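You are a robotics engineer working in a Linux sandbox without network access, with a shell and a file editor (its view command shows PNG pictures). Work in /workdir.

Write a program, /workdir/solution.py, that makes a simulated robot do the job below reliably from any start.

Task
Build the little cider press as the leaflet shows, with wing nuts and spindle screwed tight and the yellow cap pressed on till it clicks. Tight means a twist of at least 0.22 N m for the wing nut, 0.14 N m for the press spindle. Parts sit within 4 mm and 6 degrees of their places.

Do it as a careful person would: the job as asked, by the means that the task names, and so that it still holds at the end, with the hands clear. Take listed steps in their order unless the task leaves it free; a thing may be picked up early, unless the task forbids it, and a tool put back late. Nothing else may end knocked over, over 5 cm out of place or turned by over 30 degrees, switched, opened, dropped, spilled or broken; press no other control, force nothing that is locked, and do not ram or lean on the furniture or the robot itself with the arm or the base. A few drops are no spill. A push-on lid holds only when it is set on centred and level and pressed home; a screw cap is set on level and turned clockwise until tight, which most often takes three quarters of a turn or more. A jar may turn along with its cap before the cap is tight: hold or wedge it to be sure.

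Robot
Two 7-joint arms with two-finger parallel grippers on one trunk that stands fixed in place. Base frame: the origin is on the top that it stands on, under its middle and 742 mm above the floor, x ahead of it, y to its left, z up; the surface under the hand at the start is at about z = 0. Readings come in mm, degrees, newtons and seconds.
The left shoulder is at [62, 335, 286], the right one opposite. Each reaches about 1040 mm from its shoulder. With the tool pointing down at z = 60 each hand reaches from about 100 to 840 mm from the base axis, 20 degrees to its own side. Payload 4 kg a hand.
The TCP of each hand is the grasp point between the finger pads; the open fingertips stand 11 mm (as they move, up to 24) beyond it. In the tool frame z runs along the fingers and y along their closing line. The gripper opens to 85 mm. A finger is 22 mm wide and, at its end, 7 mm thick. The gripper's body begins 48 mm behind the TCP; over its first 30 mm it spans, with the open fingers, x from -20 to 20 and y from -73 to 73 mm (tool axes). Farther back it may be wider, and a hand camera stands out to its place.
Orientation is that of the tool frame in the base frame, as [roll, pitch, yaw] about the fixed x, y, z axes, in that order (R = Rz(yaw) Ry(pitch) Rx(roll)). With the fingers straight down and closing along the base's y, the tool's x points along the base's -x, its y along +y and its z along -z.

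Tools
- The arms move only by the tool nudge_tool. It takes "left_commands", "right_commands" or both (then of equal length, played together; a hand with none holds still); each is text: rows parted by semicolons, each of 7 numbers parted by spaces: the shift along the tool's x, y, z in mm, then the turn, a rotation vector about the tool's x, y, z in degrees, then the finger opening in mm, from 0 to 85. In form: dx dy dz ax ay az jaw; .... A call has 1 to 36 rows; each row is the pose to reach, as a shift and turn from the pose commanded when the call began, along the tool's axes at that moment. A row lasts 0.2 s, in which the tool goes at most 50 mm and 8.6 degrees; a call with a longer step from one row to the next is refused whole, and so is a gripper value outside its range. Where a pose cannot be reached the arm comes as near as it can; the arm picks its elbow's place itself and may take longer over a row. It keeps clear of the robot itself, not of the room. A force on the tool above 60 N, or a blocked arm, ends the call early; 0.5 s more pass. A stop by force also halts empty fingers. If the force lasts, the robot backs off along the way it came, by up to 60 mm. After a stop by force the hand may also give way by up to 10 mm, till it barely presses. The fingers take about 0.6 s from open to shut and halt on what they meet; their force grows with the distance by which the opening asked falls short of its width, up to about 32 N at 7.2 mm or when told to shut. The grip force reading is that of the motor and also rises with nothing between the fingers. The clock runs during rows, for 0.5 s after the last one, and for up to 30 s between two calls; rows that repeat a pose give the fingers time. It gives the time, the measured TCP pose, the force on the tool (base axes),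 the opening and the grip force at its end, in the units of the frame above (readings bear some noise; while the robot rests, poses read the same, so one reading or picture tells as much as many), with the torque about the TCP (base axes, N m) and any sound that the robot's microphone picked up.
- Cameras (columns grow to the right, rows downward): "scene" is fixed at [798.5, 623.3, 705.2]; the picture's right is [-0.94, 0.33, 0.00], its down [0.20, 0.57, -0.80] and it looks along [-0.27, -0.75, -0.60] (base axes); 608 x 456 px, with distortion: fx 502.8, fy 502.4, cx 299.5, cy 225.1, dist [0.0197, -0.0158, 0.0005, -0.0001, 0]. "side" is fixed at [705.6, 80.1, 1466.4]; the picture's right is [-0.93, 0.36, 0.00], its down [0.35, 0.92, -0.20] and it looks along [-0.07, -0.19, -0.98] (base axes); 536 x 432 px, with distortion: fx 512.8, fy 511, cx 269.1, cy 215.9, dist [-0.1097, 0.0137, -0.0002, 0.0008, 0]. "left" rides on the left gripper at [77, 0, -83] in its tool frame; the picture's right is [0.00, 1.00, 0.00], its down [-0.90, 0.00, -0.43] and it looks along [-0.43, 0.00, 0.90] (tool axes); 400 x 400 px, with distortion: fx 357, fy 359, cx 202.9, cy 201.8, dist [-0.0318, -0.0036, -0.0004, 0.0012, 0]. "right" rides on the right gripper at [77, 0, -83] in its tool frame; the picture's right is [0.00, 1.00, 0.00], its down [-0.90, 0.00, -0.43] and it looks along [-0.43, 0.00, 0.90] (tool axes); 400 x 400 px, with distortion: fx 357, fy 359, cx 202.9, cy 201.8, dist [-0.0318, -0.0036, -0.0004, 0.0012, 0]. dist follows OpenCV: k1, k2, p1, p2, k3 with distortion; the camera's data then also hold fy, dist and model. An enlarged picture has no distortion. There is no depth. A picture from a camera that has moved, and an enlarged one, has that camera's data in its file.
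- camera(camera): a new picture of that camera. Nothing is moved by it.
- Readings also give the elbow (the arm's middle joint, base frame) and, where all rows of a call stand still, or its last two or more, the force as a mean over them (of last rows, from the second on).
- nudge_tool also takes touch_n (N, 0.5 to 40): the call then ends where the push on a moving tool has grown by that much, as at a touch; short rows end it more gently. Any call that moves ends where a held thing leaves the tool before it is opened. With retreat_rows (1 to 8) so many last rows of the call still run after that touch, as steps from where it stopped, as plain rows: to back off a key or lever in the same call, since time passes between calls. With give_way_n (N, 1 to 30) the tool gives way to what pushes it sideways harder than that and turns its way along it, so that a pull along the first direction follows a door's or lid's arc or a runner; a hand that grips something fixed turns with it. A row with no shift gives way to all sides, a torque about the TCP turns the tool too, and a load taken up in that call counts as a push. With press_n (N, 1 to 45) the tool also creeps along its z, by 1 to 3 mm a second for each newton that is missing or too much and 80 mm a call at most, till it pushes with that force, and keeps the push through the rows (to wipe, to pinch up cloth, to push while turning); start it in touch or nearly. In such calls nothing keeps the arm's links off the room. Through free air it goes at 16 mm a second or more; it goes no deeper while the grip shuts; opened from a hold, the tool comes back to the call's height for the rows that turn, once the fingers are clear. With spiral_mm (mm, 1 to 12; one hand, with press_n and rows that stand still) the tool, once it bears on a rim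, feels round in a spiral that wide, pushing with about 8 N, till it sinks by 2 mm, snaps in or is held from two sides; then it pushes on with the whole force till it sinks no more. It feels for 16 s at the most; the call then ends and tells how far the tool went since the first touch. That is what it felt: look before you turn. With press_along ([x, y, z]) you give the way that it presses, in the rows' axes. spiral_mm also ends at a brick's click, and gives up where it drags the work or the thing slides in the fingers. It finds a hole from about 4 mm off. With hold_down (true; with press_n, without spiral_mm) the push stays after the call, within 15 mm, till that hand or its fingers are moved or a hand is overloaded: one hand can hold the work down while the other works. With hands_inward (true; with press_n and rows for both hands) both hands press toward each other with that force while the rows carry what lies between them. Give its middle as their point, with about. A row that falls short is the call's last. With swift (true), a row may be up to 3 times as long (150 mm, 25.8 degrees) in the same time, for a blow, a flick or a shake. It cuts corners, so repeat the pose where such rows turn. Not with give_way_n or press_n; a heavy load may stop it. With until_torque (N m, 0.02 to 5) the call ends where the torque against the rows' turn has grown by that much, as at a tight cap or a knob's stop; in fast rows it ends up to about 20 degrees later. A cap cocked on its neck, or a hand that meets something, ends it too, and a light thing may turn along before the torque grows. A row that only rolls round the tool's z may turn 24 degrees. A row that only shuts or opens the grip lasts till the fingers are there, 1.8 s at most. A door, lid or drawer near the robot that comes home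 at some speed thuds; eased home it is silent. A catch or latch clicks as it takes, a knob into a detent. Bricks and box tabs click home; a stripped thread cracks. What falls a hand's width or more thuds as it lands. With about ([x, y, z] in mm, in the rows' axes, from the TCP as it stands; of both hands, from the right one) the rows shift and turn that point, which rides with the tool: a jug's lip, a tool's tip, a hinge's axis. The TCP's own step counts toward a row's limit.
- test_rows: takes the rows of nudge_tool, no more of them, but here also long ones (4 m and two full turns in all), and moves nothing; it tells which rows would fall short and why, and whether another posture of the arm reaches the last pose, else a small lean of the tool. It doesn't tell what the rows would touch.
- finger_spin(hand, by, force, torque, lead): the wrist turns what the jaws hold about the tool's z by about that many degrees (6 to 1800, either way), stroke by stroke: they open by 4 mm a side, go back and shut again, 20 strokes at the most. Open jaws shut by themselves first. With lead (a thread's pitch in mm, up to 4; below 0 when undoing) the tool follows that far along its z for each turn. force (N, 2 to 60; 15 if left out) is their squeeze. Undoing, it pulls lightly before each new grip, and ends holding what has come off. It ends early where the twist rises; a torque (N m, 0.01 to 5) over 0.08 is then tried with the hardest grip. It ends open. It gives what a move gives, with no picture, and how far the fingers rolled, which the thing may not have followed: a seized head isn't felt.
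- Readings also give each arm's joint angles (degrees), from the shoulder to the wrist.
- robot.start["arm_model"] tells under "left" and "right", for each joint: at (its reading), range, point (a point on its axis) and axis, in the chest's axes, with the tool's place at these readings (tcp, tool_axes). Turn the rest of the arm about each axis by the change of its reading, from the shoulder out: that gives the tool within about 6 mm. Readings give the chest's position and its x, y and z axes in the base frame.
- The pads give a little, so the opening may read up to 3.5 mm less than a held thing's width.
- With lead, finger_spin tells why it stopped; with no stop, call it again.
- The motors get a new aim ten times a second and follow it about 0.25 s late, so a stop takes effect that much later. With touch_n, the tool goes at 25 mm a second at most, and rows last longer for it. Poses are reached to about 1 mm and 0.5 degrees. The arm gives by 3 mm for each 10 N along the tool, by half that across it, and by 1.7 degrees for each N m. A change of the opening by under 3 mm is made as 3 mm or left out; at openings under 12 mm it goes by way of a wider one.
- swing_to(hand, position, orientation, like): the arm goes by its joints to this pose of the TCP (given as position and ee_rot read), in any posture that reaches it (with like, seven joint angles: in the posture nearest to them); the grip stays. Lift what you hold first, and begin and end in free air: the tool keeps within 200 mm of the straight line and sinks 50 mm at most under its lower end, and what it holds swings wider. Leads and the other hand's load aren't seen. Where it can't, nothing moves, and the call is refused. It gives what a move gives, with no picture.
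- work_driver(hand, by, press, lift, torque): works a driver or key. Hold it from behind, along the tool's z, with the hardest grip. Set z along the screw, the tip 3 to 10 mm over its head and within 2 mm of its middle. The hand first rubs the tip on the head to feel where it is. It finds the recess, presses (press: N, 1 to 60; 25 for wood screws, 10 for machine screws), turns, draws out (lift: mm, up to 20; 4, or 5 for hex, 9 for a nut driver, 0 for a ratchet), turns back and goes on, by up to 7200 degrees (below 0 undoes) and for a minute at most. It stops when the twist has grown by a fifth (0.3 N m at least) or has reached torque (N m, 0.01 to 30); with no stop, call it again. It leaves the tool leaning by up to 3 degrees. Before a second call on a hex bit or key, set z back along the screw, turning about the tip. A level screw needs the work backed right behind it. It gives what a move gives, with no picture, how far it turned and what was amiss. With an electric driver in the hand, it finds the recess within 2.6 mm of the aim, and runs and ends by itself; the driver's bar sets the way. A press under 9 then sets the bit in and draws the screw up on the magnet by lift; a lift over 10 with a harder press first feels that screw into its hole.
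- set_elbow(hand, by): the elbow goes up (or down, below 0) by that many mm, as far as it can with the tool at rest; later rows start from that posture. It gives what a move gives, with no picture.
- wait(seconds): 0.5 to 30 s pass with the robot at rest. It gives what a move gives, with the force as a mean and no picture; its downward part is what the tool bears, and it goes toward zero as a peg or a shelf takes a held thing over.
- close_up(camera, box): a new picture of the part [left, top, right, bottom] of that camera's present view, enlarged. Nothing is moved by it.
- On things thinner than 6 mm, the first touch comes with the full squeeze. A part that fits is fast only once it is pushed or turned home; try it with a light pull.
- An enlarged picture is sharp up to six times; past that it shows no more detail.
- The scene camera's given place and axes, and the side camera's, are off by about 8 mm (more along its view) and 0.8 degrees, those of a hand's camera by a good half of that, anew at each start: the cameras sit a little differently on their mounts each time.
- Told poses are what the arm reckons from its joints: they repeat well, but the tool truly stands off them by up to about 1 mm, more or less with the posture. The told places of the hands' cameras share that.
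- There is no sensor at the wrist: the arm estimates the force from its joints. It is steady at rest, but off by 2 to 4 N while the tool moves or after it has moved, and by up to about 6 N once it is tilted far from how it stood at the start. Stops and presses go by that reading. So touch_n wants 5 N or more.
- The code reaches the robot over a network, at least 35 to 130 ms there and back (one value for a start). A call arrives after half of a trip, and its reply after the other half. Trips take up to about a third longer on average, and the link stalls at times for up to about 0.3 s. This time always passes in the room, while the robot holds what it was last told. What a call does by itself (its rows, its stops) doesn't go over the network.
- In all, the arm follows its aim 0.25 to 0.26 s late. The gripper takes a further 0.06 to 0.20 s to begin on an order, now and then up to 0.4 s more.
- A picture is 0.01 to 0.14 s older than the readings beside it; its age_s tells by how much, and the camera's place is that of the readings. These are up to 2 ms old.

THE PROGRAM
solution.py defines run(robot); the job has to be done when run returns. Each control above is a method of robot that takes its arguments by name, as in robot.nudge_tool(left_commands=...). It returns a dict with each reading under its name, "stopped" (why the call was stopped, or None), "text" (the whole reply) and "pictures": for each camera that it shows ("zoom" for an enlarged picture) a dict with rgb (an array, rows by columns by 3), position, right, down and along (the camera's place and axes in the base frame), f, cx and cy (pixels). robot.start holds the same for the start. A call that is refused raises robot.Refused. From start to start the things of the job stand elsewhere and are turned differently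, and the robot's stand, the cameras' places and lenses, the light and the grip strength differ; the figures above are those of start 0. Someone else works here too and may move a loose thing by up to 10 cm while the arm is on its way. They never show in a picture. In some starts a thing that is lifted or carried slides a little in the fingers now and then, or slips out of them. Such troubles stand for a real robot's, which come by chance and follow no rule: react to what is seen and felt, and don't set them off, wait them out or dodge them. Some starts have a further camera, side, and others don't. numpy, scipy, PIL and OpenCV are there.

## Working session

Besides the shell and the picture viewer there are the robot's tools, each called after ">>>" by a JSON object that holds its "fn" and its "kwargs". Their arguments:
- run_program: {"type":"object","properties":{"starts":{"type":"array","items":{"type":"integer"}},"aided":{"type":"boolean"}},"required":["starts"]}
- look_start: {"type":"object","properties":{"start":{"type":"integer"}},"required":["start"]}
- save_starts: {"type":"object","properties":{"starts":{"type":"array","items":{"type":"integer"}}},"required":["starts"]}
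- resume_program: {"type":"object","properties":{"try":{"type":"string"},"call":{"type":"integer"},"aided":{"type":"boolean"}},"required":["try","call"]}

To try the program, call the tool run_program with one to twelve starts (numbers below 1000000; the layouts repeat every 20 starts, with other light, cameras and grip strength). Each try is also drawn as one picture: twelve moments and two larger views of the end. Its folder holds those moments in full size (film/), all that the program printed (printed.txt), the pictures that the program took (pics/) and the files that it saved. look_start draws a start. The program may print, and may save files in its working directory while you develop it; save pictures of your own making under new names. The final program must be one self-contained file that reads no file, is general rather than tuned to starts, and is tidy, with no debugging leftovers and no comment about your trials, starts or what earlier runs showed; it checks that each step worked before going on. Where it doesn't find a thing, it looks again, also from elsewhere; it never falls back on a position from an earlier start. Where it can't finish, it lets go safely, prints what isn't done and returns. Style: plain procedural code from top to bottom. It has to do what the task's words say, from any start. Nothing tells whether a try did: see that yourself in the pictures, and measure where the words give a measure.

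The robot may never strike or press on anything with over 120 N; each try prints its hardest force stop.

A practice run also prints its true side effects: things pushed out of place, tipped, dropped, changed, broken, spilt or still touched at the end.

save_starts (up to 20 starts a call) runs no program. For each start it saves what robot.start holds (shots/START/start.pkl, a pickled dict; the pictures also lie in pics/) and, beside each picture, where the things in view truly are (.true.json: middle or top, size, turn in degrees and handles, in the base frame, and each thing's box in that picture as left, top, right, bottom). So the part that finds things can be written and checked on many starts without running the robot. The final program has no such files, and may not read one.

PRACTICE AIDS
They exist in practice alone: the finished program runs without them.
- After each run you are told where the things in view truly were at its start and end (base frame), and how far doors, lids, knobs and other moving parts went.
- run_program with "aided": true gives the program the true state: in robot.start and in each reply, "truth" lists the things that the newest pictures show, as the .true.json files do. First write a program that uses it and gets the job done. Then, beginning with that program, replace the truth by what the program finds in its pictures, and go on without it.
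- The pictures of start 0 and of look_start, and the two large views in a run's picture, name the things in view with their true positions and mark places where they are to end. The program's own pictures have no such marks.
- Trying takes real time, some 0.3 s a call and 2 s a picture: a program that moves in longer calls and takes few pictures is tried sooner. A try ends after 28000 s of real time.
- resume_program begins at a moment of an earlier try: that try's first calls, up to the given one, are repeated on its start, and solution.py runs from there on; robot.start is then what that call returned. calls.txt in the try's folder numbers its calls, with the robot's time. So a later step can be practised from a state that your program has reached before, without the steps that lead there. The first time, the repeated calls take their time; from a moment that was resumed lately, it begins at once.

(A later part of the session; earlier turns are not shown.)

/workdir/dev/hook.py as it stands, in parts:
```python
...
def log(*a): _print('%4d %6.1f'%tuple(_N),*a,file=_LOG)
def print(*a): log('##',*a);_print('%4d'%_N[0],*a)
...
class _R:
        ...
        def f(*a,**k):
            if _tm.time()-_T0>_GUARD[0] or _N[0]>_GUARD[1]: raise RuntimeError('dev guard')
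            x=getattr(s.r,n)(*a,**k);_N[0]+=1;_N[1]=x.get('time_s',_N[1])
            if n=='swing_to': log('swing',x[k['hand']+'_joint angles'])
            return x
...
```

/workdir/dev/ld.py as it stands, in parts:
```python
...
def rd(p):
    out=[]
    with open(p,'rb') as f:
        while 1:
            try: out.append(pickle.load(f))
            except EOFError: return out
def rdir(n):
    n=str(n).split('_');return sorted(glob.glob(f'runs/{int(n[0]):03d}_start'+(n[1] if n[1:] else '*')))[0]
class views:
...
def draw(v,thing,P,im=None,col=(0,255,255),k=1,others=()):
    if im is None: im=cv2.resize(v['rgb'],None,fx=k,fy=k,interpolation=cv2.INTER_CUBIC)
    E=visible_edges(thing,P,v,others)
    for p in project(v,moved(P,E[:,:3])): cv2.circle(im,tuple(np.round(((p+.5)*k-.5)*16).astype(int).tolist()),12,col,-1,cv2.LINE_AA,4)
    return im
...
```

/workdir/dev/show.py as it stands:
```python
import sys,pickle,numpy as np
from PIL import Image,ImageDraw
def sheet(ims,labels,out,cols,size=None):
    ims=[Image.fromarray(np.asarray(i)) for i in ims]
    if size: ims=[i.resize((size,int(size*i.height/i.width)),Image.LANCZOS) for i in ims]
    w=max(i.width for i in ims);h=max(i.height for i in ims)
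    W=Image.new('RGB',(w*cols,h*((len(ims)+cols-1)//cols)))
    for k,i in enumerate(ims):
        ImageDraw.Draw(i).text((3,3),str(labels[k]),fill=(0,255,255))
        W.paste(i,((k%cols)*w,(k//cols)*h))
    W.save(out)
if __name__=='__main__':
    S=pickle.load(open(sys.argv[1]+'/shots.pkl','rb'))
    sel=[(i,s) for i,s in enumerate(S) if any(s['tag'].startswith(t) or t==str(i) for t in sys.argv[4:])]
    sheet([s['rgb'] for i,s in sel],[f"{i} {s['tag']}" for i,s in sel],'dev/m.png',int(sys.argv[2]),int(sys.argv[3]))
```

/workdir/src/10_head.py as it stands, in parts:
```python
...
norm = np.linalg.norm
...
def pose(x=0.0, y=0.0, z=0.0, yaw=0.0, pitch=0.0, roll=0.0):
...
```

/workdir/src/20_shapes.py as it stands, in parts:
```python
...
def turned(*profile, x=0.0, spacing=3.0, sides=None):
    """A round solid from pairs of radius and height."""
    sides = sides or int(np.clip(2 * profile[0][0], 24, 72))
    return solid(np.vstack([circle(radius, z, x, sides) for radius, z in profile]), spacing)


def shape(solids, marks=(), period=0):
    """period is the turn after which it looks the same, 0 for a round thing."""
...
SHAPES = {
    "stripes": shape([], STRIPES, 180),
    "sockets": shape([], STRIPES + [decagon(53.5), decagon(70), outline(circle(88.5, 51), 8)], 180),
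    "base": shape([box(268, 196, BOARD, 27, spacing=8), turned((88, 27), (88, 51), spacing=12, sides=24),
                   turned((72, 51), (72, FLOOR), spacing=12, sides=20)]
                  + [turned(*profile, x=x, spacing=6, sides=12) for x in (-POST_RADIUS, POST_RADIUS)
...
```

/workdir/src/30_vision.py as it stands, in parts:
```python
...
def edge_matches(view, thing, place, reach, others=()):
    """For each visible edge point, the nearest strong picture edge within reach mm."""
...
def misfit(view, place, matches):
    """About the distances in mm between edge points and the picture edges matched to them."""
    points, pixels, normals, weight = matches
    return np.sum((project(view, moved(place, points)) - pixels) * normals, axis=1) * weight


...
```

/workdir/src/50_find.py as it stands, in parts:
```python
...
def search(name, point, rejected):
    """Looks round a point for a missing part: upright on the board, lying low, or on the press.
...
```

```bash
cd /workdir; awk '/===== spindle/{f=1} /===== handle/{f=0} f' runs/024_start8/log.txt | cut -c1-200 | sed -e 's/send //' | awk '{print}' | cut -c1-190 | head -120
```

```text
 618 1057.6 ===== spindle real 1856
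 618 1057.6 plan spindle 4 goals left w32/58 grip [ -0.    0.   82.9  60.    0.  180. ] tool [ 679.5  106.5   94.9  -68.2    0.  -180. ] joints [25.7, 24.1, 73.1, 86.7, -23.1, 86.1, 25.3] 
 622 1069.0 inspect left spindle [ 679.3  106.5   12.  -133.2    0.    -0. ] d [ 0.1 -0.1 -0.  -0.   0.  -5. ] v[107] q0.63 0.44 0.13 0.64 0.64 0.46 0.42 0.42 0.50 
 626 1073.9 inspect left spindle [ 678.8  106.8   12.  -132.8    0.     0. ] d [ 0.1 -0.6 -0.   0.  -0.   0.4] v[108] q0.70 0.69 0.14 0.70 0.70 0.56 0.50 0.45 0.48 
 631 1083.1 measure_hold left spindle w 31.4 d [ 0.3  0.1 -0.   0.  -0.1  0. ] free [ 1.1  0.  -1.2  0.  -0.3 -0.8] v[109] q0.71 0.72 0.72 0.69 0.54 0.71 
 633 1087.9   feel<insert left 15 [432.   69.3 226.3 -73.    0.2 179.9] e [  0.    0.3 -11.1  -0.    0.1  -0.1] F [-0.2 -0.1  0.8] T [0.17 0.23 0.03] w 31.4 stopped in row 15 (left hand): to
 633 1087.9 let_go spindle in press frame [  0.7   0.6 144.6   2.   -0.1  -0.1]
 638 1095.5 locate left spindle [ 0.2 -0.3 10.2  0.2 -0.4  6.7] v[110] q0.72 0.72 0.67 0.74 0.72 0.73 0.19 
 642 1103.4   roll<screw_down left 4 [ 431.2   70.2  227.3 -125.8    0.2 -179.8] e [ 0.3  0.2  0.4  0.2 -0.2  0.2] F [-1.6  1.2  0.6] T [-0.15 -0.07  0.02] w 31.8   
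 647 1112.5   roll<screw_down left 8 [ 431.6   70.6  226.7 -125.8    0.3 -179.7] e [-0.3  0.2  0.7  0.2 -0.3  0.1] F [-4.4  3.  -1.2] T [ 0.05 -0.07  0.13] w 31.8   
 652 1120.8   roll<screw_down left 8 [ 430.9   70.6  226.1    6.    -0.1 -179.5] e [   0.1    0.9    0.3    0.4   -0.6 -131.6] F [-1.3 -0.5  0.6] T [ 0.23  0.09 -0.03] w 31.8 stopped in row 
 653 1122.1   tighten<screw_down left 4 [ 430.9   70.6  226.     2.1   -0.1 -179.5] e [-0.   0.   0.1 -0.   0.  -0.1] F [ 0.1 -0.  -0.5] T [ 0.17  0.03 -0.05] w 31.8   
 654 1123.5   tighten<screw_down left 4 [ 430.9   70.6  226.    -1.7   -0.1 -179.5] e [-0.   0.   0.1 -0.   0.1 -0.3] F [-1.2  0.2  0.2] T [-0.05 -0.08  0.09] w 31.8   
 655 1124.9   tighten<screw_down left 4 [ 430.9   70.6  226.    -5.7   -0.1 -179.5] e [ 0.   0.   0.1 -0.   0.1 -0.3] F [-0.1 -0.4 -0.2] T [-0.06  0.12  0.  ] w 31.8   
 656 1126.2   tighten<screw_down left 4 [ 430.9   70.7  226.    -9.6   -0.1 -179.5] e [-0.  -0.1  0.1 -0.   0.1 -0.4] F [0.  0.5 0.7] T [-0.07  0.22 -0.03] w 31.8   
 657 1127.6   tighten<screw_down left 4 [ 430.8   70.7  226.   -13.7   -0.1 -179.5] e [-0.1 -0.1  0.1 -0.   0.2 -0.3] F [ 0.2 -0.6  0.5] T [ 0.14  0.13 -0.06] w 31.8   
 658 1129.0   tighten<screw_down left 4 [ 430.8   70.7  225.9  -17.8   -0.1 -179.5] e [-0.1 -0.1  0.2  0.   0.2 -0.2] F [-0.1 -0.2  0.3] T [ 0.07 -0.01 -0.02] w 31.8   
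 659 1130.3   tighten<screw_down left 4 [ 430.8   70.8  225.9  -21.7   -0.1 -179.5] e [-0.2 -0.1  0.2  0.   0.2 -0.3] F [ 1.  -0.4  0.8] T [ 0.    0.05 -0.11] w 31.8   
 660 1131.7   tighten<screw_down left 4 [ 430.9   70.8  225.9  -25.8    0.2 -179.5] e [-0.1 -0.2  0.2  0.  -0.  -0.2] F [-0.7 -1.2  0.3] T [ 0.09  0.04 -0.08] w 31.8   
 661 1133.0   tighten<screw_down left 4 [ 430.9   70.8  225.9  -29.7    0.2 -179.5] e [-0.1 -0.2  0.2  0.   0.  -0.3] F [-0.7  0.4 -0.7] T [ 0.05 -0.01 -0.22] w 31.8   
 662 1134.4   tighten<screw_down left 4 [ 431.    70.8  225.9  -34.     0.2 -179.5] e [-0.  -0.2  0.2  0.1  0.   0. ] F [ 0.1 -1.4 -0.5] T [0.2  0.04 0.12] w 31.8   
 663 1135.8   tighten<screw_down left 4 [ 431.3   70.8  225.7  -37.8    0.2 -179.5] e [ 0.2 -0.4  0.4  0.1  0.1 -0.2] F [-0.3 -0.3 -1.1] T [ 0.02 -0.07 -0.05] w 31.8   
 664 1137.1   tighten<screw_down left 4 [ 431.3   70.8  225.7  -41.9    0.2 -179.5] e [ 0.2 -0.4  0.4  0.1  0.1 -0.1] F [-1.   0.2  0.1] T [-0.08 -0.05 -0.12] w 31.8   
 665 1138.5   tighten<screw_down left 4 [ 431.3   70.8  225.7  -45.9    0.2 -179.5] e [ 0.1 -0.4  0.4  0.1  0.1 -0.1] F [ 0.7  0.4 -0.4] T [-0.06 -0.03  0.01] w 31.8   
 666 1139.9   tighten<screw_down left 4 [ 431.3   70.8  225.7  -49.8    0.2 -179.5] e [ 0.1 -0.4  0.4  0.1  0.2 -0.2] F [ 0.2  0.2 -0.3] T [ 0.    0.09 -0.03] w 31.8   
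 667 1141.2   tighten<screw_down left 4 [ 431.3   70.9  225.7  -53.8    0.2 -179.5] e [-0.  -0.5  0.4  0.2  0.2 -0.2] F [ 0.7 -0.8  1.4] T [ 0.07  0.11 -0.08] w 31.8   
 668 1142.6   tighten<screw_down left 4 [ 431.3   70.9  225.6  -57.6    0.2 -179.5] e [-0.  -0.5  0.5  0.2  0.2 -0.4] F [-1.3 -0.1  1.4] T [-0.17 -0.09 -0.04] w 31.8   
 669 1144.0   tighten<screw_down left 4 [ 431.4   70.9  225.6  -62.     0.3 -179.6] e [-0.  -0.6  0.5  0.1  0.1  0. ] F [-1.1 -0.3  0.3] T [ 0.27 -0.07 -0.05] w 31.8   
 670 1145.4   tighten<screw_down left 4 [ 431.4   70.9  225.6  -65.7    0.3 -179.6] e [-0.1 -0.6  0.5  0.1  0.1 -0.3] F [-0.3 -0.2 -0.5] T [-0.03  0.08 -0.02] w 31.8   
 671 1146.7   tighten<screw_down left 4 [ 431.4   70.9  225.6  -70.     0.3 -179.6] e [-0.1 -0.6  0.5  0.2  0.2  0. ] F [-1.2 -0.2  0.3] T [ 0.01 -0.04  0.05] w 31.8   
 672 1148.1   tighten<screw_down left 4 [ 431.4   70.9  225.5  -73.7    0.3 -179.6] e [-0.1 -0.6  0.6  0.2  0.2 -0.3] F [-0.9 -0.1  0.6] T [-0.03 -0.01 -0.09] w 31.8   
 673 1149.5   tighten<screw_down left 4 [ 431.5   70.9  225.5  -77.7    0.3 -179.6] e [-0.2 -0.6  0.6  0.2  0.2 -0.3] F [-0.4 -0.7 -0.6] T [ 0.18 -0.15 -0.03] w 31.8   
 674 1150.8   tighten<screw_down left 4 [ 431.5   71.   225.5  -81.6    0.3 -179.8] e [-0.3 -0.6  0.6  0.1  0.2 -0.4] F [-0.6  0.5 -0.5] T [-0.02 -0.36 -0.07] w 31.8   
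 675 1152.2   tighten<screw_down left 4 [ 431.6   70.8  225.5  -85.8    0.7 -179.7] e [-0.1 -0.7  0.6  0.2 -0.2 -0.2] F [-1.5  0.1 -0.9] T [-0.09 -0.32 -0.09] w 31.8   
 676 1154.3   tighten<screw_down left 4 [ 431.6   70.8  225.4  -90.1    0.6 -179.8] e [-0.2 -0.7  0.7  0.2 -0.1  0.1] F [-0.3 -0.1  0.1] T [-0.11  0.    0.01] w 31.8   
 676 1154.3 tighten ('left', 0.02) False 
 681 1162.7 locate left spindle [ 0.3 -0.2  8.4 -0.1 -0.5 45.7] v[111] q0.75 0.74 0.75 0.75 0.74 0.70 0.15 
 685 1170.8   roll<screw_down left 6 [ 431.6   70.8  225.3 -125.4    0.2 -179.8] e [-0.5  0.3  0.5  0.2 -0.2 -0.2] F [-1.1  0.1  0.2] T [ 0.   -0.07 -0.11] w 31.8   
 690 1180.5   roll<screw_down left 8 [ 431.6   70.8  224.2 -125.7    0.2 -179.6] e [-0.4  0.3  1.2  0.4 -0.3  0.2] F [-4.1  1.2 -0.5] T [-0.07 -0.13  0.11] w 31.8   
 695 1190.6   roll<screw_down left 8 [ 431.6   70.6  223.2 -125.7    0.2 -179.8] e [-0.3  0.3  1.1  0.2 -0.3  0.2] F [-3.4  1.6 -0.2] T [-0.06 -0.26  0.03] w 31.4   
 700 1200.3   roll<screw_down left 8 [ 431.8   71.1  222.  -125.8    0.5 -179.6] e [-1.1  0.4  1.4  0.4 -0.5  0.1] F [-0.5  2.6 -0.5] T [-0.15 -0.25 -0.06] w 31.4   
 705 1211.6   roll<screw_down left 8 [ 431.8   70.8  221.5 -125.8    0.3 -179.9] e [-0.7  0.3  1.1  0.1 -0.3  0.2] F [-1.3  0.   1. ] T [ 0.   -0.03  0.08] w 31.4   
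 710 1221.3   roll<screw_down left 8 [ 431.9   71.   220.3 -125.8    0.2 -179.7] e [-0.9  0.2  1.3  0.3 -0.2  0.2] F [-2.9  0.5 -0.2] T [-0.1   0.01 -0.03] w 31.4   
 715 1232.9   roll<screw_down left 8 [ 431.2   70.1  219.5 -125.8    0.2 -179.7] e [ 0.5  0.1  1.3  0.3 -0.2  0.2] F [-0.4  0.  -2.2] T [-0.15 -0.06 -0.13] w 31.4   
 720 1242.7   roll<screw_down left 8 [ 431.8   70.6  218.8 -125.9    0.1 -179.7] e [-0.5  0.2  1.1  0.3 -0.   0.2] F [-1.6 -1.2  0.6] T [-0.27 -0.14 -0.16] w 31.4   
 725 1253.2   roll<screw_down left 8 [ 431.9   70.9  217.9 -125.8    0.1 -179.8] e [-0.8  0.2  1.2  0.2 -0.1  0.2] F [-2.3  0.9 -0.2] T [-0.18 -0.12 -0.1 ] w 31.4   
 730 1263.6   roll<screw_down left 8 [ 431.8   71.5  217.  -102.9    0.3 -179.8] e [ -1.3   0.6   1.2   0.2  -0.4 -22.7] F [-2.2  1.8  0.1] T [-0.1   0.07 -0.22] w 31.1 stopped in row 8 (lef
 731 1265.0   tighten<screw_down left 4 [ 431.9   71.4  217.  -105.9    0.3 -179.8] e [ 0.1 -0.1  0.   0.   0.  -1. ] F [-0.9 -0.6 -0.8] T [0.19 0.01 0.02] w 31.1   
 732 1266.3   tighten<screw_down left 4 [ 431.9   71.4  216.9 -109.8    0.3 -179.7] e [ 0.1 -0.1  0.1  0.1  0.  -1.1] F [-0.8  0.2  0.6] T [-0.08 -0.06  0.11] w 31.1   
 733 1267.7   tighten<screw_down left 4 [ 432.    71.4  216.9 -114.1    0.3 -179.7] e [ 0.  -0.2  0.1  0.2  0.  -0.8] F [-1.   0.2 -0.6] T [-0.03 -0.12  0.08] w 31.1   
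 734 1269.1   tighten<screw_down left 4 [ 432.2   71.7  216.9 -117.7    0.3 -179.8] e [-0.4 -0.3  0.1  0.1  0.  -1.2] F [-1.1 -0.7 -0.7] T [ 0.14 -0.18  0.28] w 31.4   
 735 1270.4   tighten<screw_down left 4 [ 432.1   71.3  216.9 -121.8    0.3 -179.8] e [ 0.  -0.4  0.1  0.1  0.  -1.1] F [-0.6 -0.1  0.8] T [-0.18 -0.11  0.15] w 31.8   
 736 1271.8   tighten<screw_down left 4 [ 432.    71.1  216.9 -125.8    0.2 -179.7] e [ 0.2 -0.4  0.1  0.2  0.2 -1.1] F [ 0.7 -2.5 -0.6] T [-0.24  0.09  0.25] w 31.8   
 737 1273.2   tighten<screw_down left 4 [ 432.3   71.3  216.9 -130.     0.5 -180. ] e [-0.2 -0.5  0.1 -0.  -0.1 -0.9] F [-0.  -1.1  0.7] T [-0.02 -0.09  0.01] w 31.8   
 738 1274.5   tighten<screw_down left 4 [ 432.1   71.1  217.  -134.     0.5 -179.9] e [ 0.1 -0.5 -0.   0.1 -0.1 -0.9] F [ 1.2 -0.7 -0.5] T [-0.02 -0.21  0.05] w 31.4   
 739 1275.9   tighten<screw_down left 4 [ 432.    71.   217.  -137.7    0.5 -179.8] e [ 0.2 -0.5 -0.   0.2 -0.1 -1.2] F [ 0.3 -1.4 -1.2] T [-0.11 -0.13  0.11] w 31.1   
 740 1277.2   tighten<screw_down left 4 [ 432.5   71.2  216.9 -141.7    0.7 -179.8] e [-0.4 -0.7  0.1  0.2 -0.3 -1.2] F [ 1.8 -1.7  0.3] T [ 0.2  -0.1   0.28] w 31.4   
 741 1278.6   tighten<screw_down left 4 [ 432.    70.8  217.  -145.8    0.4 -179.7] e [ 0.2 -0.7 -0.   0.4 -0.  -1.1] F [ 1.7 -2.3  0. ] T [-0.06 -0.07  0.09] w 31.8   
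 742 1280.0   tighten<screw_down left 4 [ 432.1   70.7  217.3 -149.7    0.5 -179.8] e [ 0.1 -0.8 -0.3  0.3 -0.2 -1.2] F [ 1.4 -2.8  0.5] T [ 0.08 -0.09  0.24] w 31.8   
 743 1281.4   tighten<screw_down left 4 [ 432.2   70.7  217.3 -154.1    0.5 -179.8] e [-0.  -0.9 -0.3  0.3 -0.2 -0.8] F [ 1.1 -2.8 -0.1] T [ 0.01 -0.1  -0.12] w 31.4   
 744 1282.7   tighten<screw_down left 4 [ 432.4   70.7  217.4 -158.2    0.5 -180. ] e [-0.3 -1.  -0.4  0.1 -0.2 -0.7] F [ 0.9 -1.8 -0.2] T [-0.25 -0.07  0.08] w 31.4   
 745 1284.1   tighten<screw_down left 4 [ 432.6   70.7  217.4 -161.8    0.6  179.9] e [-0.5 -1.  -0.4  0.1 -0.3 -1.1] F [ 1.7 -3.4 -0.5] T [-0.07 -0.03  0.11] w 31.4   
 746 1285.5   tighten<screw_down left 4 [ 432.5   70.7  217.4 -166.     0.5 -179.9] e [-0.5 -0.9 -0.4  0.3 -0.2 -0.9] F [ 1.5 -1.8 -0.2] T [-0.41 -0.07  0.21] w 31.4   
 747 1286.8   tighten<screw_down left 4 [ 432.7   70.8  217.3 -170.     0.5  179.8] e [-0.8 -0.8 -0.3 -0.  -0.2 -0.9] F [ 2.1 -4.5 -0.5] T [0.05 0.02 0.1 ] w 31.8   
 748 1288.2   tighten<screw_down left 4 [ 432.5   70.8  217.4 -174.1    0.2 -180. ] e [-0.6 -0.8 -0.4  0.2  0.1 -0.8] F [ 1.  -3.5  0.7] T [-0.08 -0.2   0.1 ] w 31.8   
 749 1289.6   tighten<screw_down left 4 [ 432.2   70.7  217.4 -178.2    0.3  179.8] e [-0.4 -0.8 -0.4  0.  -0.  -0.7] F [ 1.4 -3.8 -0.7] T [ 0.1  -0.18  0.02] w 31.4   
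 750 1290.9   tighten<screw_down left 4 [431.4  70.5 217.4 177.8   0.2 179.8] e [ 0.3 -1.  -0.4  0.1  0.1 -0.7] F [-0.1 -3.1 -0.6] T [-0.19  0.   -0.21] w 31.1   
 751 1292.3   tighten<screw_down left 4 [431.3  70.5 217.4 174.3   0.1 179.9] e [ 0.4 -1.1 -0.4  0.2  0.1 -1.2] F [ 1.5 -2.5  0.8] T [-0.21  0.24  0.31] w 31.4   
 752 1293.7   tighten<screw_down left 4 [431.3  70.5 217.4 170.1   0.  179.8] e [ 0.3 -1.1 -0.4  0.1  0.2 -1. ] F [ 0.1 -3.  -1.2] T [-0.23 -0.27  0.13] w 31.8   
 753 1295.0   tighten<screw_down left 4 [431.4  70.5 217.3 165.9   0.3 179.9] e [ 0.1 -1.1 -0.3  0.2 -0.1 -0.8] F [ 0.2 -3.6  1. ] T [-0.11 -0.12  0.04] w 31.8   
 754 1296.4   tighten<screw_down left 4 [431.5  70.5 217.4 161.8   0.2 179.9] e [-0.  -1.  -0.4  0.2 -0.  -0.7] F [-0.5 -3.5  0.6] T [-0.03 -0.12  0.1 ] w 31.8   
 754 1296.4 tighten ('left', -0.015) False 
 760 1307.6 locate left spindle [ 0.2 -0.2 -0.5  0.2 -0.4  4.2] v[112] q0.71 0.71 0.70 0.68 0.72 0.64 0.71 
 764 1314.8   roll<screw_down left 4 [ 431.7   70.2  217.5  -72.7    0.1 -179.8] e [ -0.   -0.1  -0.1   0.1  -0.2 -52.9] F [0.3 0.1 0.3] T [-0.21 -0.08 -0.14] w 31.4 stopped in row 2 (left h
 765 1316.2   tighten<screw_down left 4 [ 431.6   70.3  217.5  -76.1    0.  -179.8] e [-0.1  0.1 -0.   0.   0.1 -0.6] F [-0.7  0.2 -0.2] T [-0.18  0.14  0.16] w 31.4   
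 766 1317.5   tighten<screw_down left 4 [ 431.6   70.1  217.5  -80.1   -0.  -179.8] e [ 0.1  0.1 -0.   0.   0.1 -0.6] F [-0.5 -0.6  1.2] T [-0.01 -0.13  0.04] w 31.8   
 767 1318.9   tighten<screw_down left 4 [ 431.6   70.   217.5  -83.9   -0.1 -179.8] e [ 0.2  0.1 -0.   0.   0.2 -0.8] F [-1.9  0.7  0.8] T [-0.21 -0.11  0.  ] w 31.8   
 768 1320.3   tighten<screw_down left 4 [ 431.6   69.9  217.5  -88.1   -0.1 -179.8] e [ 0.3  0.1 -0.   0.   0.2 -0.6] F [-1.4 -0.9  0.8] T [ 0.02 -0.21  0.03] w 31.4   
 769 1321.6   tighten<screw_down left 4 [ 431.5   70.   217.6  -92.3   -0.1 -179.8] e [ 0.2  0.2 -0.1  0.   0.3 -0.4] F [-1.6 -0.8  1.2] T [0.   0.02 0.1 ] w 31.1   
 770 1323.0   tighten<screw_down left 4 [ 431.4   70.   217.6  -95.9   -0.2 -179.8] e [ 0.2  0.3 -0.1  0.1  0.4 -0.8] F [-0.1 -1.  -0.4] T [-0.22  0.13  0.22] w 31.4   
 771 1324.4   tighten<screw_down left 4 [ 431.5   70.5  217.6  -99.9    0.3 -180. ] e [-0.3  0.3 -0.1 -0.1 -0.1 -0.8] F [-0.8  0.5  0.6] T [-0.21  0.01  0.18] w 31.8   
 772 1325.7   tighten<screw_down left 4 [ 431.5   70.3  217.6 -104.     0.3 -179.9] e [-0.   0.2 -0.1 -0.  -0.1 -0.7] F [0.3 0.5 0.1] T [-0.08 -0.03  0.09] w 31.8   
 773 1327.1   tighten<screw_down left 4 [ 431.5   70.4  217.6 -108.3    0.3 -179.9] e [-0.1  0.3 -0.1 -0.  -0.1 -0.4] F [-1.8 -1.3 -0.8] T [ 0.25 -0.3  -0.14] w 31.8   
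 774 1328.5   tighten<screw_down left 4 [ 431.4   70.2  217.6 -112.4    0.3 -179.9] e [ 0.1  0.3 -0.1  0.  -0.1 -0.3] F [ 0.8 -0.  -0.3] T [-0.12  0.17  0.03] w 31.4   
 775 1329.8   tighten<screw_down left 4 [ 431.3   70.2  217.8 -116.1    0.3 -179.9] e [ 0.2  0.4 -0.3  0.  -0.1 -0.6] F [-0.6 -0.7  0.8] T [ 0.02 -0.09  0.13] w 31.1   
 776 1331.2   tighten<screw_down left 4 [ 431.4   70.5  217.7 -119.9    0.2 -179.9] e [-0.1  0.4 -0.2  0.   0.  -0.8] F [-1.2 -1.3 -0. ] T [ 0.25 -0.13  0.43] w 31.4   
 777 1332.6   tighten<screw_down left 4 [ 431.4   70.6  217.8 -123.9    0.2 -179.9] e [-0.2  0.5 -0.3  0.1  0.  -0.8] F [0.2 0.4 0.4] T [-0.07  0.04  0.35] w 31.8   
 778 1333.9   tighten<screw_down left 4 [ 431.4   70.5  217.8 -128.1    0.2 -179.9] e [-0.   0.4 -0.3  0.1  0.  -0.6] F [-0.8  0.2 -0.2] T [-0.07 -0.05  0.05] w 31.8   
 779 1335.3   tighten<screw_down left 4 [ 431.2   70.4  217.8 -132.1    0.2 -179.8] e [ 0.2  0.5 -0.3  0.2  0.  -0.6] F [-1.8 -0.8  0.4] T [ 0.08 -0.1   0.11] w 31.4   
 780 1336.7   tighten<screw_down left 4 [ 431.4   70.7  217.8 -136.3    0.3 -179.8] e [-0.1  0.6 -0.3  0.2 -0.1 -0.4] F [ 0.1 -0.7  0.6] T [0.08 0.04 0.02] w 31.4   
 781 1338.0   tighten<screw_down left 4 [ 431.5   70.7  217.8 -140.     0.2 -179.9] e [-0.2  0.5 -0.3  0.1  0.  -0.7] F [ 0.1 -0.4 -0.2] T [-0.17  0.    0.21] w 31.4   
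 782 1339.4   tighten<screw_down left 4 [ 431.3   70.6  217.8 -144.     0.2 -179.9] e [ 0.1  0.6 -0.3  0.1  0.  -0.7] F [-1.3  0.7 -0.9] T [-0.1  -0.1   0.15] w 31.4   
 783 1340.8   tighten<screw_down left 4 [ 431.2   70.5  217.8 -148.3    0.2 -179.9] e [ 0.3  0.5 -0.3  0.1  0.  -0.4] F [-1.1 -0.   0.2] T [-0.08  0.    0.23] w 31.8   
 784 1342.1   tighten<screw_down left 4 [ 431.1   70.5  217.8 -152.2    0.2 -179.9] e [ 0.4  0.5 -0.3  0.2  0.  -0.5] F [-0.6 -0.   0.2] T [-0.18  0.04  0.14] w 31.8   
 785 1343.5   tighten<screw_down left 4 [ 431.3   70.6  217.8 -156.4    0.2 -179.9] e [ 0.2  0.5 -0.3  0.2  0.  -0.3] F [-0.5  0.2 -0.7] T [-0.19 -0.02  0.04] w 31.4   
 786 1344.8   tighten<screw_down left 4 [ 431.1   70.6  217.9 -160.3    0.2 -179.9] e [ 0.4  0.6 -0.4  0.2  0.  -0.4] F [-0.   0.7  0.5] T [-0.26  0.02  0.16] w 31.1   
 787 1346.2   tighten<screw_down left 4 [ 431.1   70.6  217.9 -163.7    0.2 -179.9] e [ 0.5  0.5 -0.4  0.2 -0.  -1. ] F [ 0.6  0.4 -0. ] T [-0.13  0.09  0.33] w 31.4   
 787 1346.2 tighten ('left', -0.015) True 
 793 1356.8 locate left spindle [ 0.3 -0.2 -0.2  0.1 -0.5  6.1] v[113] q0.73 0.70 0.70 0.71 0.73 0.74 0.71 
```

```bash
cd /workdir; cat > dev/tq.py <<'E'
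import sys,re,glob,numpy as np
for d in sorted(sum([glob.glob(f'runs/{r}_start*') for r in sys.argv[1:]],[])):
    cur=None;T=[];E=[];print(d)
    for l in open(d+'/log.txt'):
        m=re.match(r'\s*(\d+)\s+\S+ ===== (\w+)',l)
        if m: cur=m[2]
        if 'send tighten' in l:
            T.append(float(re.search(r'T \[(.*?)\]',l)[1].split()[2]));E.append(float(re.search(r' e \[(.*?)\]',l)[1].split()[5]));w=re.search(r' w (\S+)',l)[1]
        m=re.search(r"tighten \('(\w+)', (\S+)\) (\w+)",l)
        if m:
            t=np.array(T)-float(m[2]);print(' ',cur,m[1],m[3],'n',len(t),'w',w,'T',t[-12:].round(2).tolist(),'mean %.2f'%t[-12:].mean(),'lag',E[-6:]);T=[];E=[]
E
python3 dev/tq.py 024 021 | cut -c1-220
```

```text
runs/021_start0
runs/021_start2
runs/021_start6
runs/024_start12
  nut right True n 4 w 19.6 T [0.2, 0.19, 0.5, 0.42] mean 0.33 lag [-0.3, -0.4, -0.5, -0.8]
  nut right True n 4 w 20.9 T [0.15, 0.05, 0.33, 0.74] mean 0.32 lag [-0.7, -0.4, -1.2, -1.6]
  spindle right True n 6 w 32.1 T [0.17, 0.28, 0.53, 0.3, 0.37, 0.26] mean 0.32 lag [-1.1, -0.9, -1.3, -1.2, -1.0, -1.3]
runs/024_start14
  nut left True n 5 w 19.5 T [0.33, 0.14, 0.35, 0.41, 0.56] mean 0.36 lag [-1.1, -1.1, -1.1, -1.4, -1.4]
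  nut right True n 6 w 19.5 T [0.35, 0.24, 0.22, 0.39, 0.39, 0.57] mean 0.36 lag [-1.0, -1.1, -1.1, -1.2, -1.4, -1.6]
  spindle right True n 6 w 31.7 T [0.2, 0.29, 0.3, 0.43, 0.38, 0.41] mean 0.34 lag [-0.4, -0.6, -0.6, -0.9, -0.6, -0.7]
runs/024_start16
  nut left True n 5 w 20.4 T [0.41, 0.4, 0.39, 0.37, 0.58] mean 0.43 lag [-0.9, -0.7, -1.0, -1.1, -1.5]
  nut right True n 6 w 19.9 T [0.5, 0.18, 0.25, 0.2, 0.62, 0.84] mean 0.43 lag [-0.6, -0.3, -0.7, -0.9, -0.9, -0.9]
  spindle left True n 6 w 31.9 T [0.26, 0.31, 0.42, 0.66, 0.72, 0.51] mean 0.48 lag [-1.0, -0.9, -1.0, -1.4, -1.7, -1.5]
runs/024_start17
  nut left True n 6 w 19.7 T [0.21, 0.25, 0.32, 0.27, 0.47, 0.43] mean 0.33 lag [-0.5, -0.7, -0.7, -0.8, -0.9, -1.0]
  nut right True n 4 w 20.0 T [0.22, 0.18, 0.47, 1.08] mean 0.49 lag [-0.8, -0.8, -1.4, -2.1]
  spindle left True n 6 w 32.1 T [0.32, 0.18, 0.37, 0.4, 0.4, 0.35] mean 0.34 lag [-0.9, -1.0, -1.3, -1.3, -0.9, -0.8]
runs/024_start18
  nut right True n 5 w 19.6 T [0.21, 0.57, 0.28, 0.42, 0.54] mean 0.40 lag [-1.0, -1.6, -1.2, -1.6, -1.7]
  nut right True n 5 w 19.6 T [0.29, 0.45, 0.39, 0.48, 0.63] mean 0.45 lag [-1.1, -1.2, -1.4, -1.4, -1.8]
  spindle right True n 6 w 32.0 T [0.22, 0.17, 0.2, 0.62, 0.67, 0.42] mean 0.38 lag [-0.8, -0.7, -0.7, -1.6, -1.7, -1.1]
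runs/024_start19
  nut right False n 24 w 18.4 T [0.02, 0.04, 0.01, 0.01, -0.19, -0.09, -0.04, 0.02, -0.02, -0.15, -0.01, -0.05] mean -0.04 lag [0.2, 0.1, -0.0, 0.3, 0.2, 0.2]
  nut right True n 4 w 20.8 T [0.13, 0.17, 0.64, 0.87] mean 0.45 lag [-0.5, -0.6, -1.6, -2.0]
  nut right True n 3 w 20.8 T [0.21, 0.42, 0.88] mean 0.50 lag [-0.3, -0.8, -1.5]
  spindle right True n 6 w 32.0 T [0.24, 0.22, 0.23, 0.27, 0.34, 0.33] mean 0.27 lag [-0.6, -0.6, -0.7, -0.9, -1.2, -1.0]
runs/024_start8
  nut left True n 4 w 20.7 T [0.24, 0.16, 0.61, 1.01] mean 0.51 lag [-0.3, -0.3, -1.1, -1.6]
  nut right True n 4 w 20.7 T [0.12, 0.1, 0.52, 0.76] mean 0.38 lag [-0.9, -0.6, -1.0, -1.9]
  spindle left False n 24 w 31.8 T [-0.01, -0.05, -0.1, -0.06, -0.07, -0.04, 0.03, -0.11, -0.05, -0.09, -0.11, -0.01] mean -0.06 lag [0.0, -0.3, -0.3, -0.4, -0.2, 0.1]
  spindle left False n 24 w 31.8 T [-0.1, 0.1, 0.12, 0.22, 0.12, 0.12, 0.04, -0.2, 0.32, 0.15, 0.06, 0.12] mean 0.09 lag [-0.7, -0.7, -1.2, -1.0, -0.8, -0.7]
  spindle left True n 23 w 31.4 T [0.44, 0.36, 0.06, 0.12, 0.04, 0.22, 0.16, 0.24, 0.16, 0.06, 0.18, 0.34] mean 0.20 lag [-0.7, -0.4, -0.5, -0.3, -0.4, -1.0]
runs/024_start9
  nut right True n 16 w 19.7 T [0.26, 0.07, 0.24, 0.06, 0.11, -0.14, -0.11, 0.07, 0.36, 0.36, 0.37, 0.56] mean 0.18 lag [-0.5, -1.2, -1.3, -1.1, -1.4, -1.6]
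  nut right True n 5 w 19.7 T [0.23, 0.22, 0.28, 0.32, 0.79] mean 0.37 lag [-1.1, -1.2, -1.2, -1.4, -1.4]
  spindle right True n 9 w 31.7 T [0.07, 0.2, 0.15, 0.27, 0.37, 0.1, 0.31, 0.11, 0.3] mean 0.21 lag [-0.5, -0.6, -0.5, -0.4, -0.1, -0.6]
```

```bash
cd /workdir; cat dev/ld.py; cat dev/sv.py; cat dev/x11.py dev/x12.py; timeout 200 python3 dev/sv.py 24_18 4 400 123 125 127 128
```

```text
import pickle,sys,glob,numpy as np,time,re
exec('\n'.join(open(f).read() for f in sorted(glob.glob('src/*.py'))))
from show import sheet
np.set_printoptions(suppress=True,precision=2,linewidth=200)
def P6(m): return None if m is None else np.r_[m[:3,3],Rotation.from_matrix(m[:3,:3]).as_euler('xyz',degrees=True)[::-1]].round(2)
def rd(p):
    out=[]
    with open(p,'rb') as f:
        while 1:
            try: out.append(pickle.load(f))
            except EOFError: return out
def rdir(n):
    n=str(n).split('_');return sorted(glob.glob(f'runs/{int(n[0]):03d}_start'+(n[1] if n[1:] else '*')))[0]
class views:
    "lazy: views('22_0')[i] or [a:b]"
    def __init__(s,n):
        import os
        s.p=rdir(n)+'/views.pkl';ix='dev/ix_%s.pkl'%os.path.basename(rdir(n));s.c={}
        if os.path.exists(ix): s.o=pickle.load(open(ix,'rb'))
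        else:
            s.o=[]
            with open(s.p,'rb') as f:
                while 1:
                    t=f.tell()
                    try: pickle.load(f);s.o.append(t)
                    except (EOFError,pickle.UnpicklingError): break
            pickle.dump(s.o,open(ix,'wb'))
    def __len__(s): return len(s.o)
    def __getitem__(s,i):
        if isinstance(i,slice): return [s[k] for k in range(*i.indices(len(s)))]
        if i not in s.c:
            if len(s.c)>40: s.c.clear()
            with open(s.p,'rb') as f: f.seek(s.o[i]);v=pickle.load(f)
            v['image']=60*np.log(cv2.GaussianBlur(v['rgb'].astype(np.float32),(0,0),.8)+40);v['fingers']=[(finger_shape(v['width']),v['tool'])];v['slant']=1.1
            s.c[i]=v
        return s.c[i]
def draw(v,thing,P,im=None,col=(0,255,255),k=1,others=()):
    if im is None: im=cv2.resize(v['rgb'],None,fx=k,fy=k,interpolation=cv2.INTER_CUBIC)
    E=visible_edges(thing,P,v,others)
    for p in project(v,moved(P,E[:,:3])): cv2.circle(im,tuple(np.round(((p+.5)*k-.5)*16).astype(int).tolist()),12,col,-1,cv2.LINE_AA,4)
    return im
def setup(n):
    "state as after find_press, from an old run"
    st=pickle.load(open(rdir(n)+'/state.pkl','rb'))
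    state.clear();state.update(built=[("base",np.eye(4))],shunned=[("table",np.eye(4))]+[("leaflet's space",pose(x)) for x in(-250,250)],found={k:[] for k in PARTS},stands=[],trail=None,sounds='',searches=0)
    for h in HANDS:
        a=st[h];p=a['press']
        if p[:2,1]@p[:2,3]<0: a['press']=p@pose(yaw=180)
        a['load']=None;state[h]=a
    return st
# board arrangement in the press frame
TRUE={'hoop':[(290,-25)],'plate':[(-230,-45)],'block':[(-365,-60)],'beam':[(0,160)],'handle':[(-260,60)],'spindle':[(-200,150)],'nut':[(-275,150),(-350,150)],'cap':[(-390,60)],'stave':[(201+46*k,y) for k in range(5) for y in(104,172)]}
# sv.py RUN cols size n n n-m ... : views with the last fits drawn
from ld import *
V=views(sys.argv[1]);F=rd(rdir(sys.argv[1])+'/fits.pkl') if 'raw' not in sys.argv else []
ids=[]
for a in sys.argv[4:]:
    if a=='raw': F=[];continue
    a=a.split('-');ids+=range(int(a[0]),min(len(V),int(a[-1])+1))
ims=[];lab=[]
for i in ids:
    v=V[i];im=v['rgb'].copy();l=str(i);best={}
    for f in F:
        if i in f['views'] and (f['name'] not in best or len(f['views'])>len(best[f['name']]['views']) or f['q']>best[f['name']]['q']): best[f['name']]=f
    for f,c in zip(best.values(),[(0,255,255),(0,255,0),(255,0,255),(255,255,0)]*5):
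        if f['name'] in SHAPES: draw(dict(v,pose=f['cams'][f['views'].index(i)]),SHAPES[f['name']],f['place'],im,c);l+=' %s %.2f'%(f['name'],f['q'])
    ims.append(im);lab.append(l)
sheet(ims,lab,'dev/m.png',int(sys.argv[2]),int(sys.argv[3]))

def build(done):
    find_press();survey()
    c=np.mean([middle_of('stave',p) for p in state['found']['stave']],axis=0);h=use(nearest_hand(pose(*c)))
    log('stave views',[v['n'] for v in look_around(h,c+[0,0,25],135,5,6)])
    DROPS['stave']=[0,1,0,1,0,1]
    sockets = [pose(yaw=yaw) @ pose(STAVE_RADIUS, yaw=90) for yaw in (180, 0, 216, 324, 144, 36, 252, 288, 108, 72)]
    for k in range(4):
        if k==1: state['right']['joints']=[120]*7;use('right')
        stave = mount("stave", [goal for rank, socket in enumerate(sockets) for goal in homes("stave", socket, yaw_of(socket), 4 * rank)])
        sockets = [socket for socket in sockets if gap(socket, stave) > 10]

def build(done):
    centre=np.eye(4);find_press();survey()
    log('found',{k:len(v) for k,v in state['found'].items()})
    if MODE(state['robot'].start)=='staves':
        DROPS['stave']=[0,1,0,1,0,0,1,0,0,0,1,0,0,1,0];DROPS['hoop']=[1]
        sockets = [pose(yaw=yaw) @ pose(STAVE_RADIUS, yaw=90) for yaw in (180, 216, 252, 144, 288, 108, 324, 0, 72, 36)]
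        while sockets:
            stave = mount("stave", [goal for rank, socket in enumerate(sockets) for goal in homes("stave", socket, yaw_of(socket), 4 * rank)])
            sockets = [socket for socket in sockets if gap(socket, stave) > 10]
        mount("hoop", homes("hoop", centre));return
    DROPS.update(plate=[1],block=[1],beam=[1],nut=[1,0,1],spindle=[1],handle=[1],cap=[1])
    got={}
    for name,goals,f in(('plate',lambda:homes('plate',centre),see_home),('block',lambda:homes('block',got.get('plate',centre)),see_home),('beam',lambda:homes('beam',centre),see_home),
        ('nut',lambda:homes('nut',pose(-108)),screw_down),('nut',lambda:homes('nut',pose(108)),screw_down),('spindle',lambda:homes('spindle',got['beam'],2),screw_down),
        ('handle',lambda:homes('handle',got['spindle'],wrapped(yaw_of(got['spindle']),90)),see_home),('cap',lambda:homes('cap',got['spindle']),press_on)):
        try: got[name]=mount(name,goals(),f);print('MOUNTED',name)
        except Trouble as t: print('GAVE UP',name,t)
KEY={0: (543.4, 492.7), 1: (453.4, 498.3), 2: (540.3, 451.6), 3: (425.0, 476.8), 4: (487.3, 498.6), 5: (424.5, 430.8), 6: (429.6, 427.4), 7: (458.3, 237.6), 8: (431.1, 496.8), 9: (543.3, 423.2), 10: (538.8, 443.0), 11: (408.2, 424.9), 12: (450.9, 238.0), 13: (438.5, 421.6), 14: (366.9, 431.5), 15: (540.8, 527.7), 16: (420.0, 426.3), 17: (502.2, 521.7), 18: (452.1, 408.1), 19: (458.9, 514.8)}
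def START(s): return min(KEY,key=lambda n:abs(KEY[n][0]-s['left_position'][0])+abs(KEY[n][1]-s['right_position'][0]))
def MODE(s): return 'staves' if START(s) in (0,3) else 'rest'
```

View /workdir/dev/m.png

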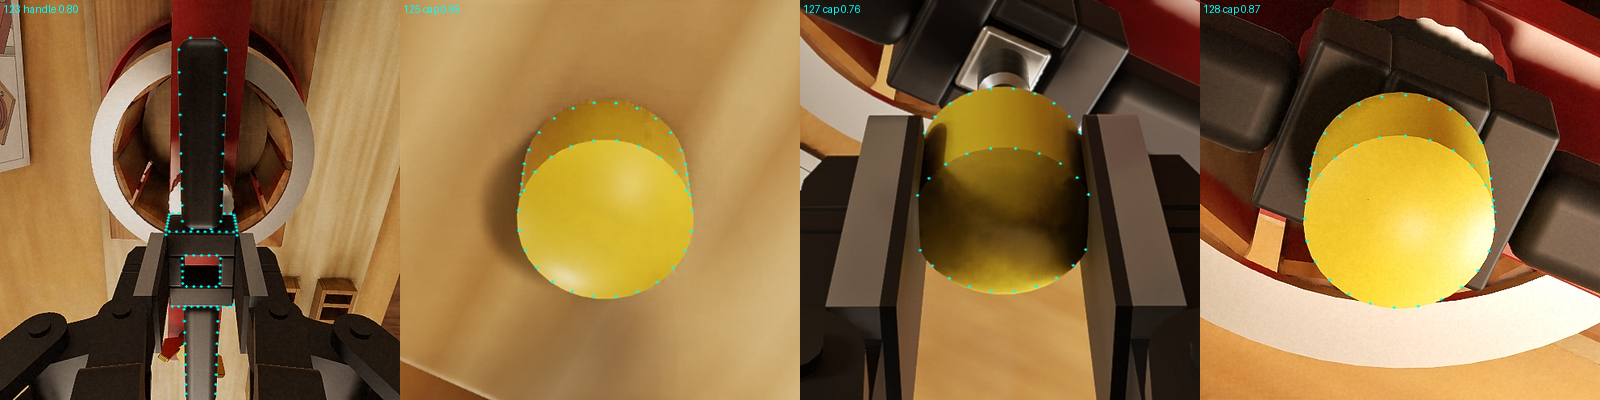

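```bash
cd /workdir; cat > dev/t25.py <<'E'
from ld import *
def cap(r,h): return shape([turned((r,0),(r,h),(6.3,h+3.3),(3,h+4),sides=48)])
for s in (18,12,16,17,8,9,14,19):
    n=f'24_{s}';V=views(n);L=open(rdir(n)+'/log.txt').read().split('===== cap')[1]
    ids=[int(x) for x in re.findall(r'inspect \w+ cap .* v\[(\d+)\]',L)[:2]]+[int(re.search(r'measure_hold .* v\[(\d+)\]',L)[1])]
    F=rd(rdir(n)+'/fits.pkl');P=max([f for f in F if f['views']==[ids[1]]],key=lambda f:f['q'])['place']
    H=[f for f in F if f['views']==[ids[2]]][0]['start']
    out=[]
    for i,Q in zip(ids,(P,P,H)):
        v=V[i];x=np.array([0,0,11,13.])
        for it in range(3):
            m=edge_matches(v,cap(*x[2:]),Q@pose(*x[:2]),1.0 if it==0 else .6)
            base=m[0].copy();rad=norm(base[:,:2],axis=1,keepdims=True);x0=x.copy()
            def err(y):
                p=np.c_[base[:,:2]*y[2]/x0[2],base[:,2]*y[3]/x0[3]]
                return misfit(v,Q@pose(*y[:2]),(p,)+m[1:])
            x=least_squares(err,x,loss='soft_l1',f_scale=.1).x
        d=(Q@pose(*x[:2])-Q)[:3,3]@v['tool'][:3,:3]
        out.append('%s r%.2f h%.2f'%(d[:2].round(2),x[2],x[3]))
    print(s,*out,sep=' | ')
E
timeout 500 python3 dev/t25.py
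```

```text
18 | [ 0.63 -0.15] r11.04 h13.78 | [0.55 0.  ] r11.06 h13.88 | [0.68 0.03] r10.99 h14.13
12 | [0.55 0.05] r11.02 h13.78 | [0.53 0.  ] r11.06 h13.81 | [ 0.75 -0.11] r10.97 h14.11
16 | [0.7  0.13] r11.05 h13.97 | [ 0.79 -0.05] r11.03 h14.11 | [0.92 0.02] r10.95 h14.26
17 | [ 0.7  -0.15] r11.03 h13.89 | [0.57 0.03] r10.98 h14.01 | [0.66 0.06] r10.95 h14.08
8 | [ 0.57 -0.1 ] r10.99 h13.84 | [0.68 0.01] r10.95 h13.98 | [0.55 0.05] r10.95 h13.94
9 | [ 0.62 -0.15] r11.01 h13.86 | [0.54 0.  ] r11.06 h13.88 | [ 0.88 -0.26] r10.97 h14.05
14 | [ 0.86 -0.08] r11.03 h13.81 | [ 0.6 -0. ] r11.07 h13.90 | [0.75 0.04] r11.01 h14.10
19 | [0.72 0.34] r11.02 h13.91 | [0.67 0.04] r11.01 h13.92 | [ 0.93 -0.1 ] r10.83 h14.06
```

```bash
cd /workdir; cat > dev/t26.py <<'E'
from ld import *
ims=[];lab=[]
for s,name in ((14,'handle'),(12,'handle'),(16,'nut')):
    n=f'24_{s}';V=views(n);L=open(rdir(n)+'/log.txt').read().split('===== '+name)[1]
    ids=[int(x) for x in re.findall(r'inspect \w+ '+name+r' .* v\[(\d+)\]',L)[:2]]+[int(re.search(r'measure_hold .* v\[(\d+)\]',L)[1])]
    F=rd(rdir(n)+'/fits.pkl');P=max([f for f in F if f['views']==[ids[1]]],key=lambda f:f['q'])['place']
    H=[f for f in F if f['views']==[ids[2]]][0]['start']
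    for i,Q in zip(ids,(P,P,H)):
        im=draw(V[i],SHAPES[name],Q,k=2)
        ims.append(im);lab.append(f'{s} {i}')
sheet(ims,lab,'dev/m.png',3,640)
E
timeout 500 python3 dev/t26.py
```

```text
(no output)
```

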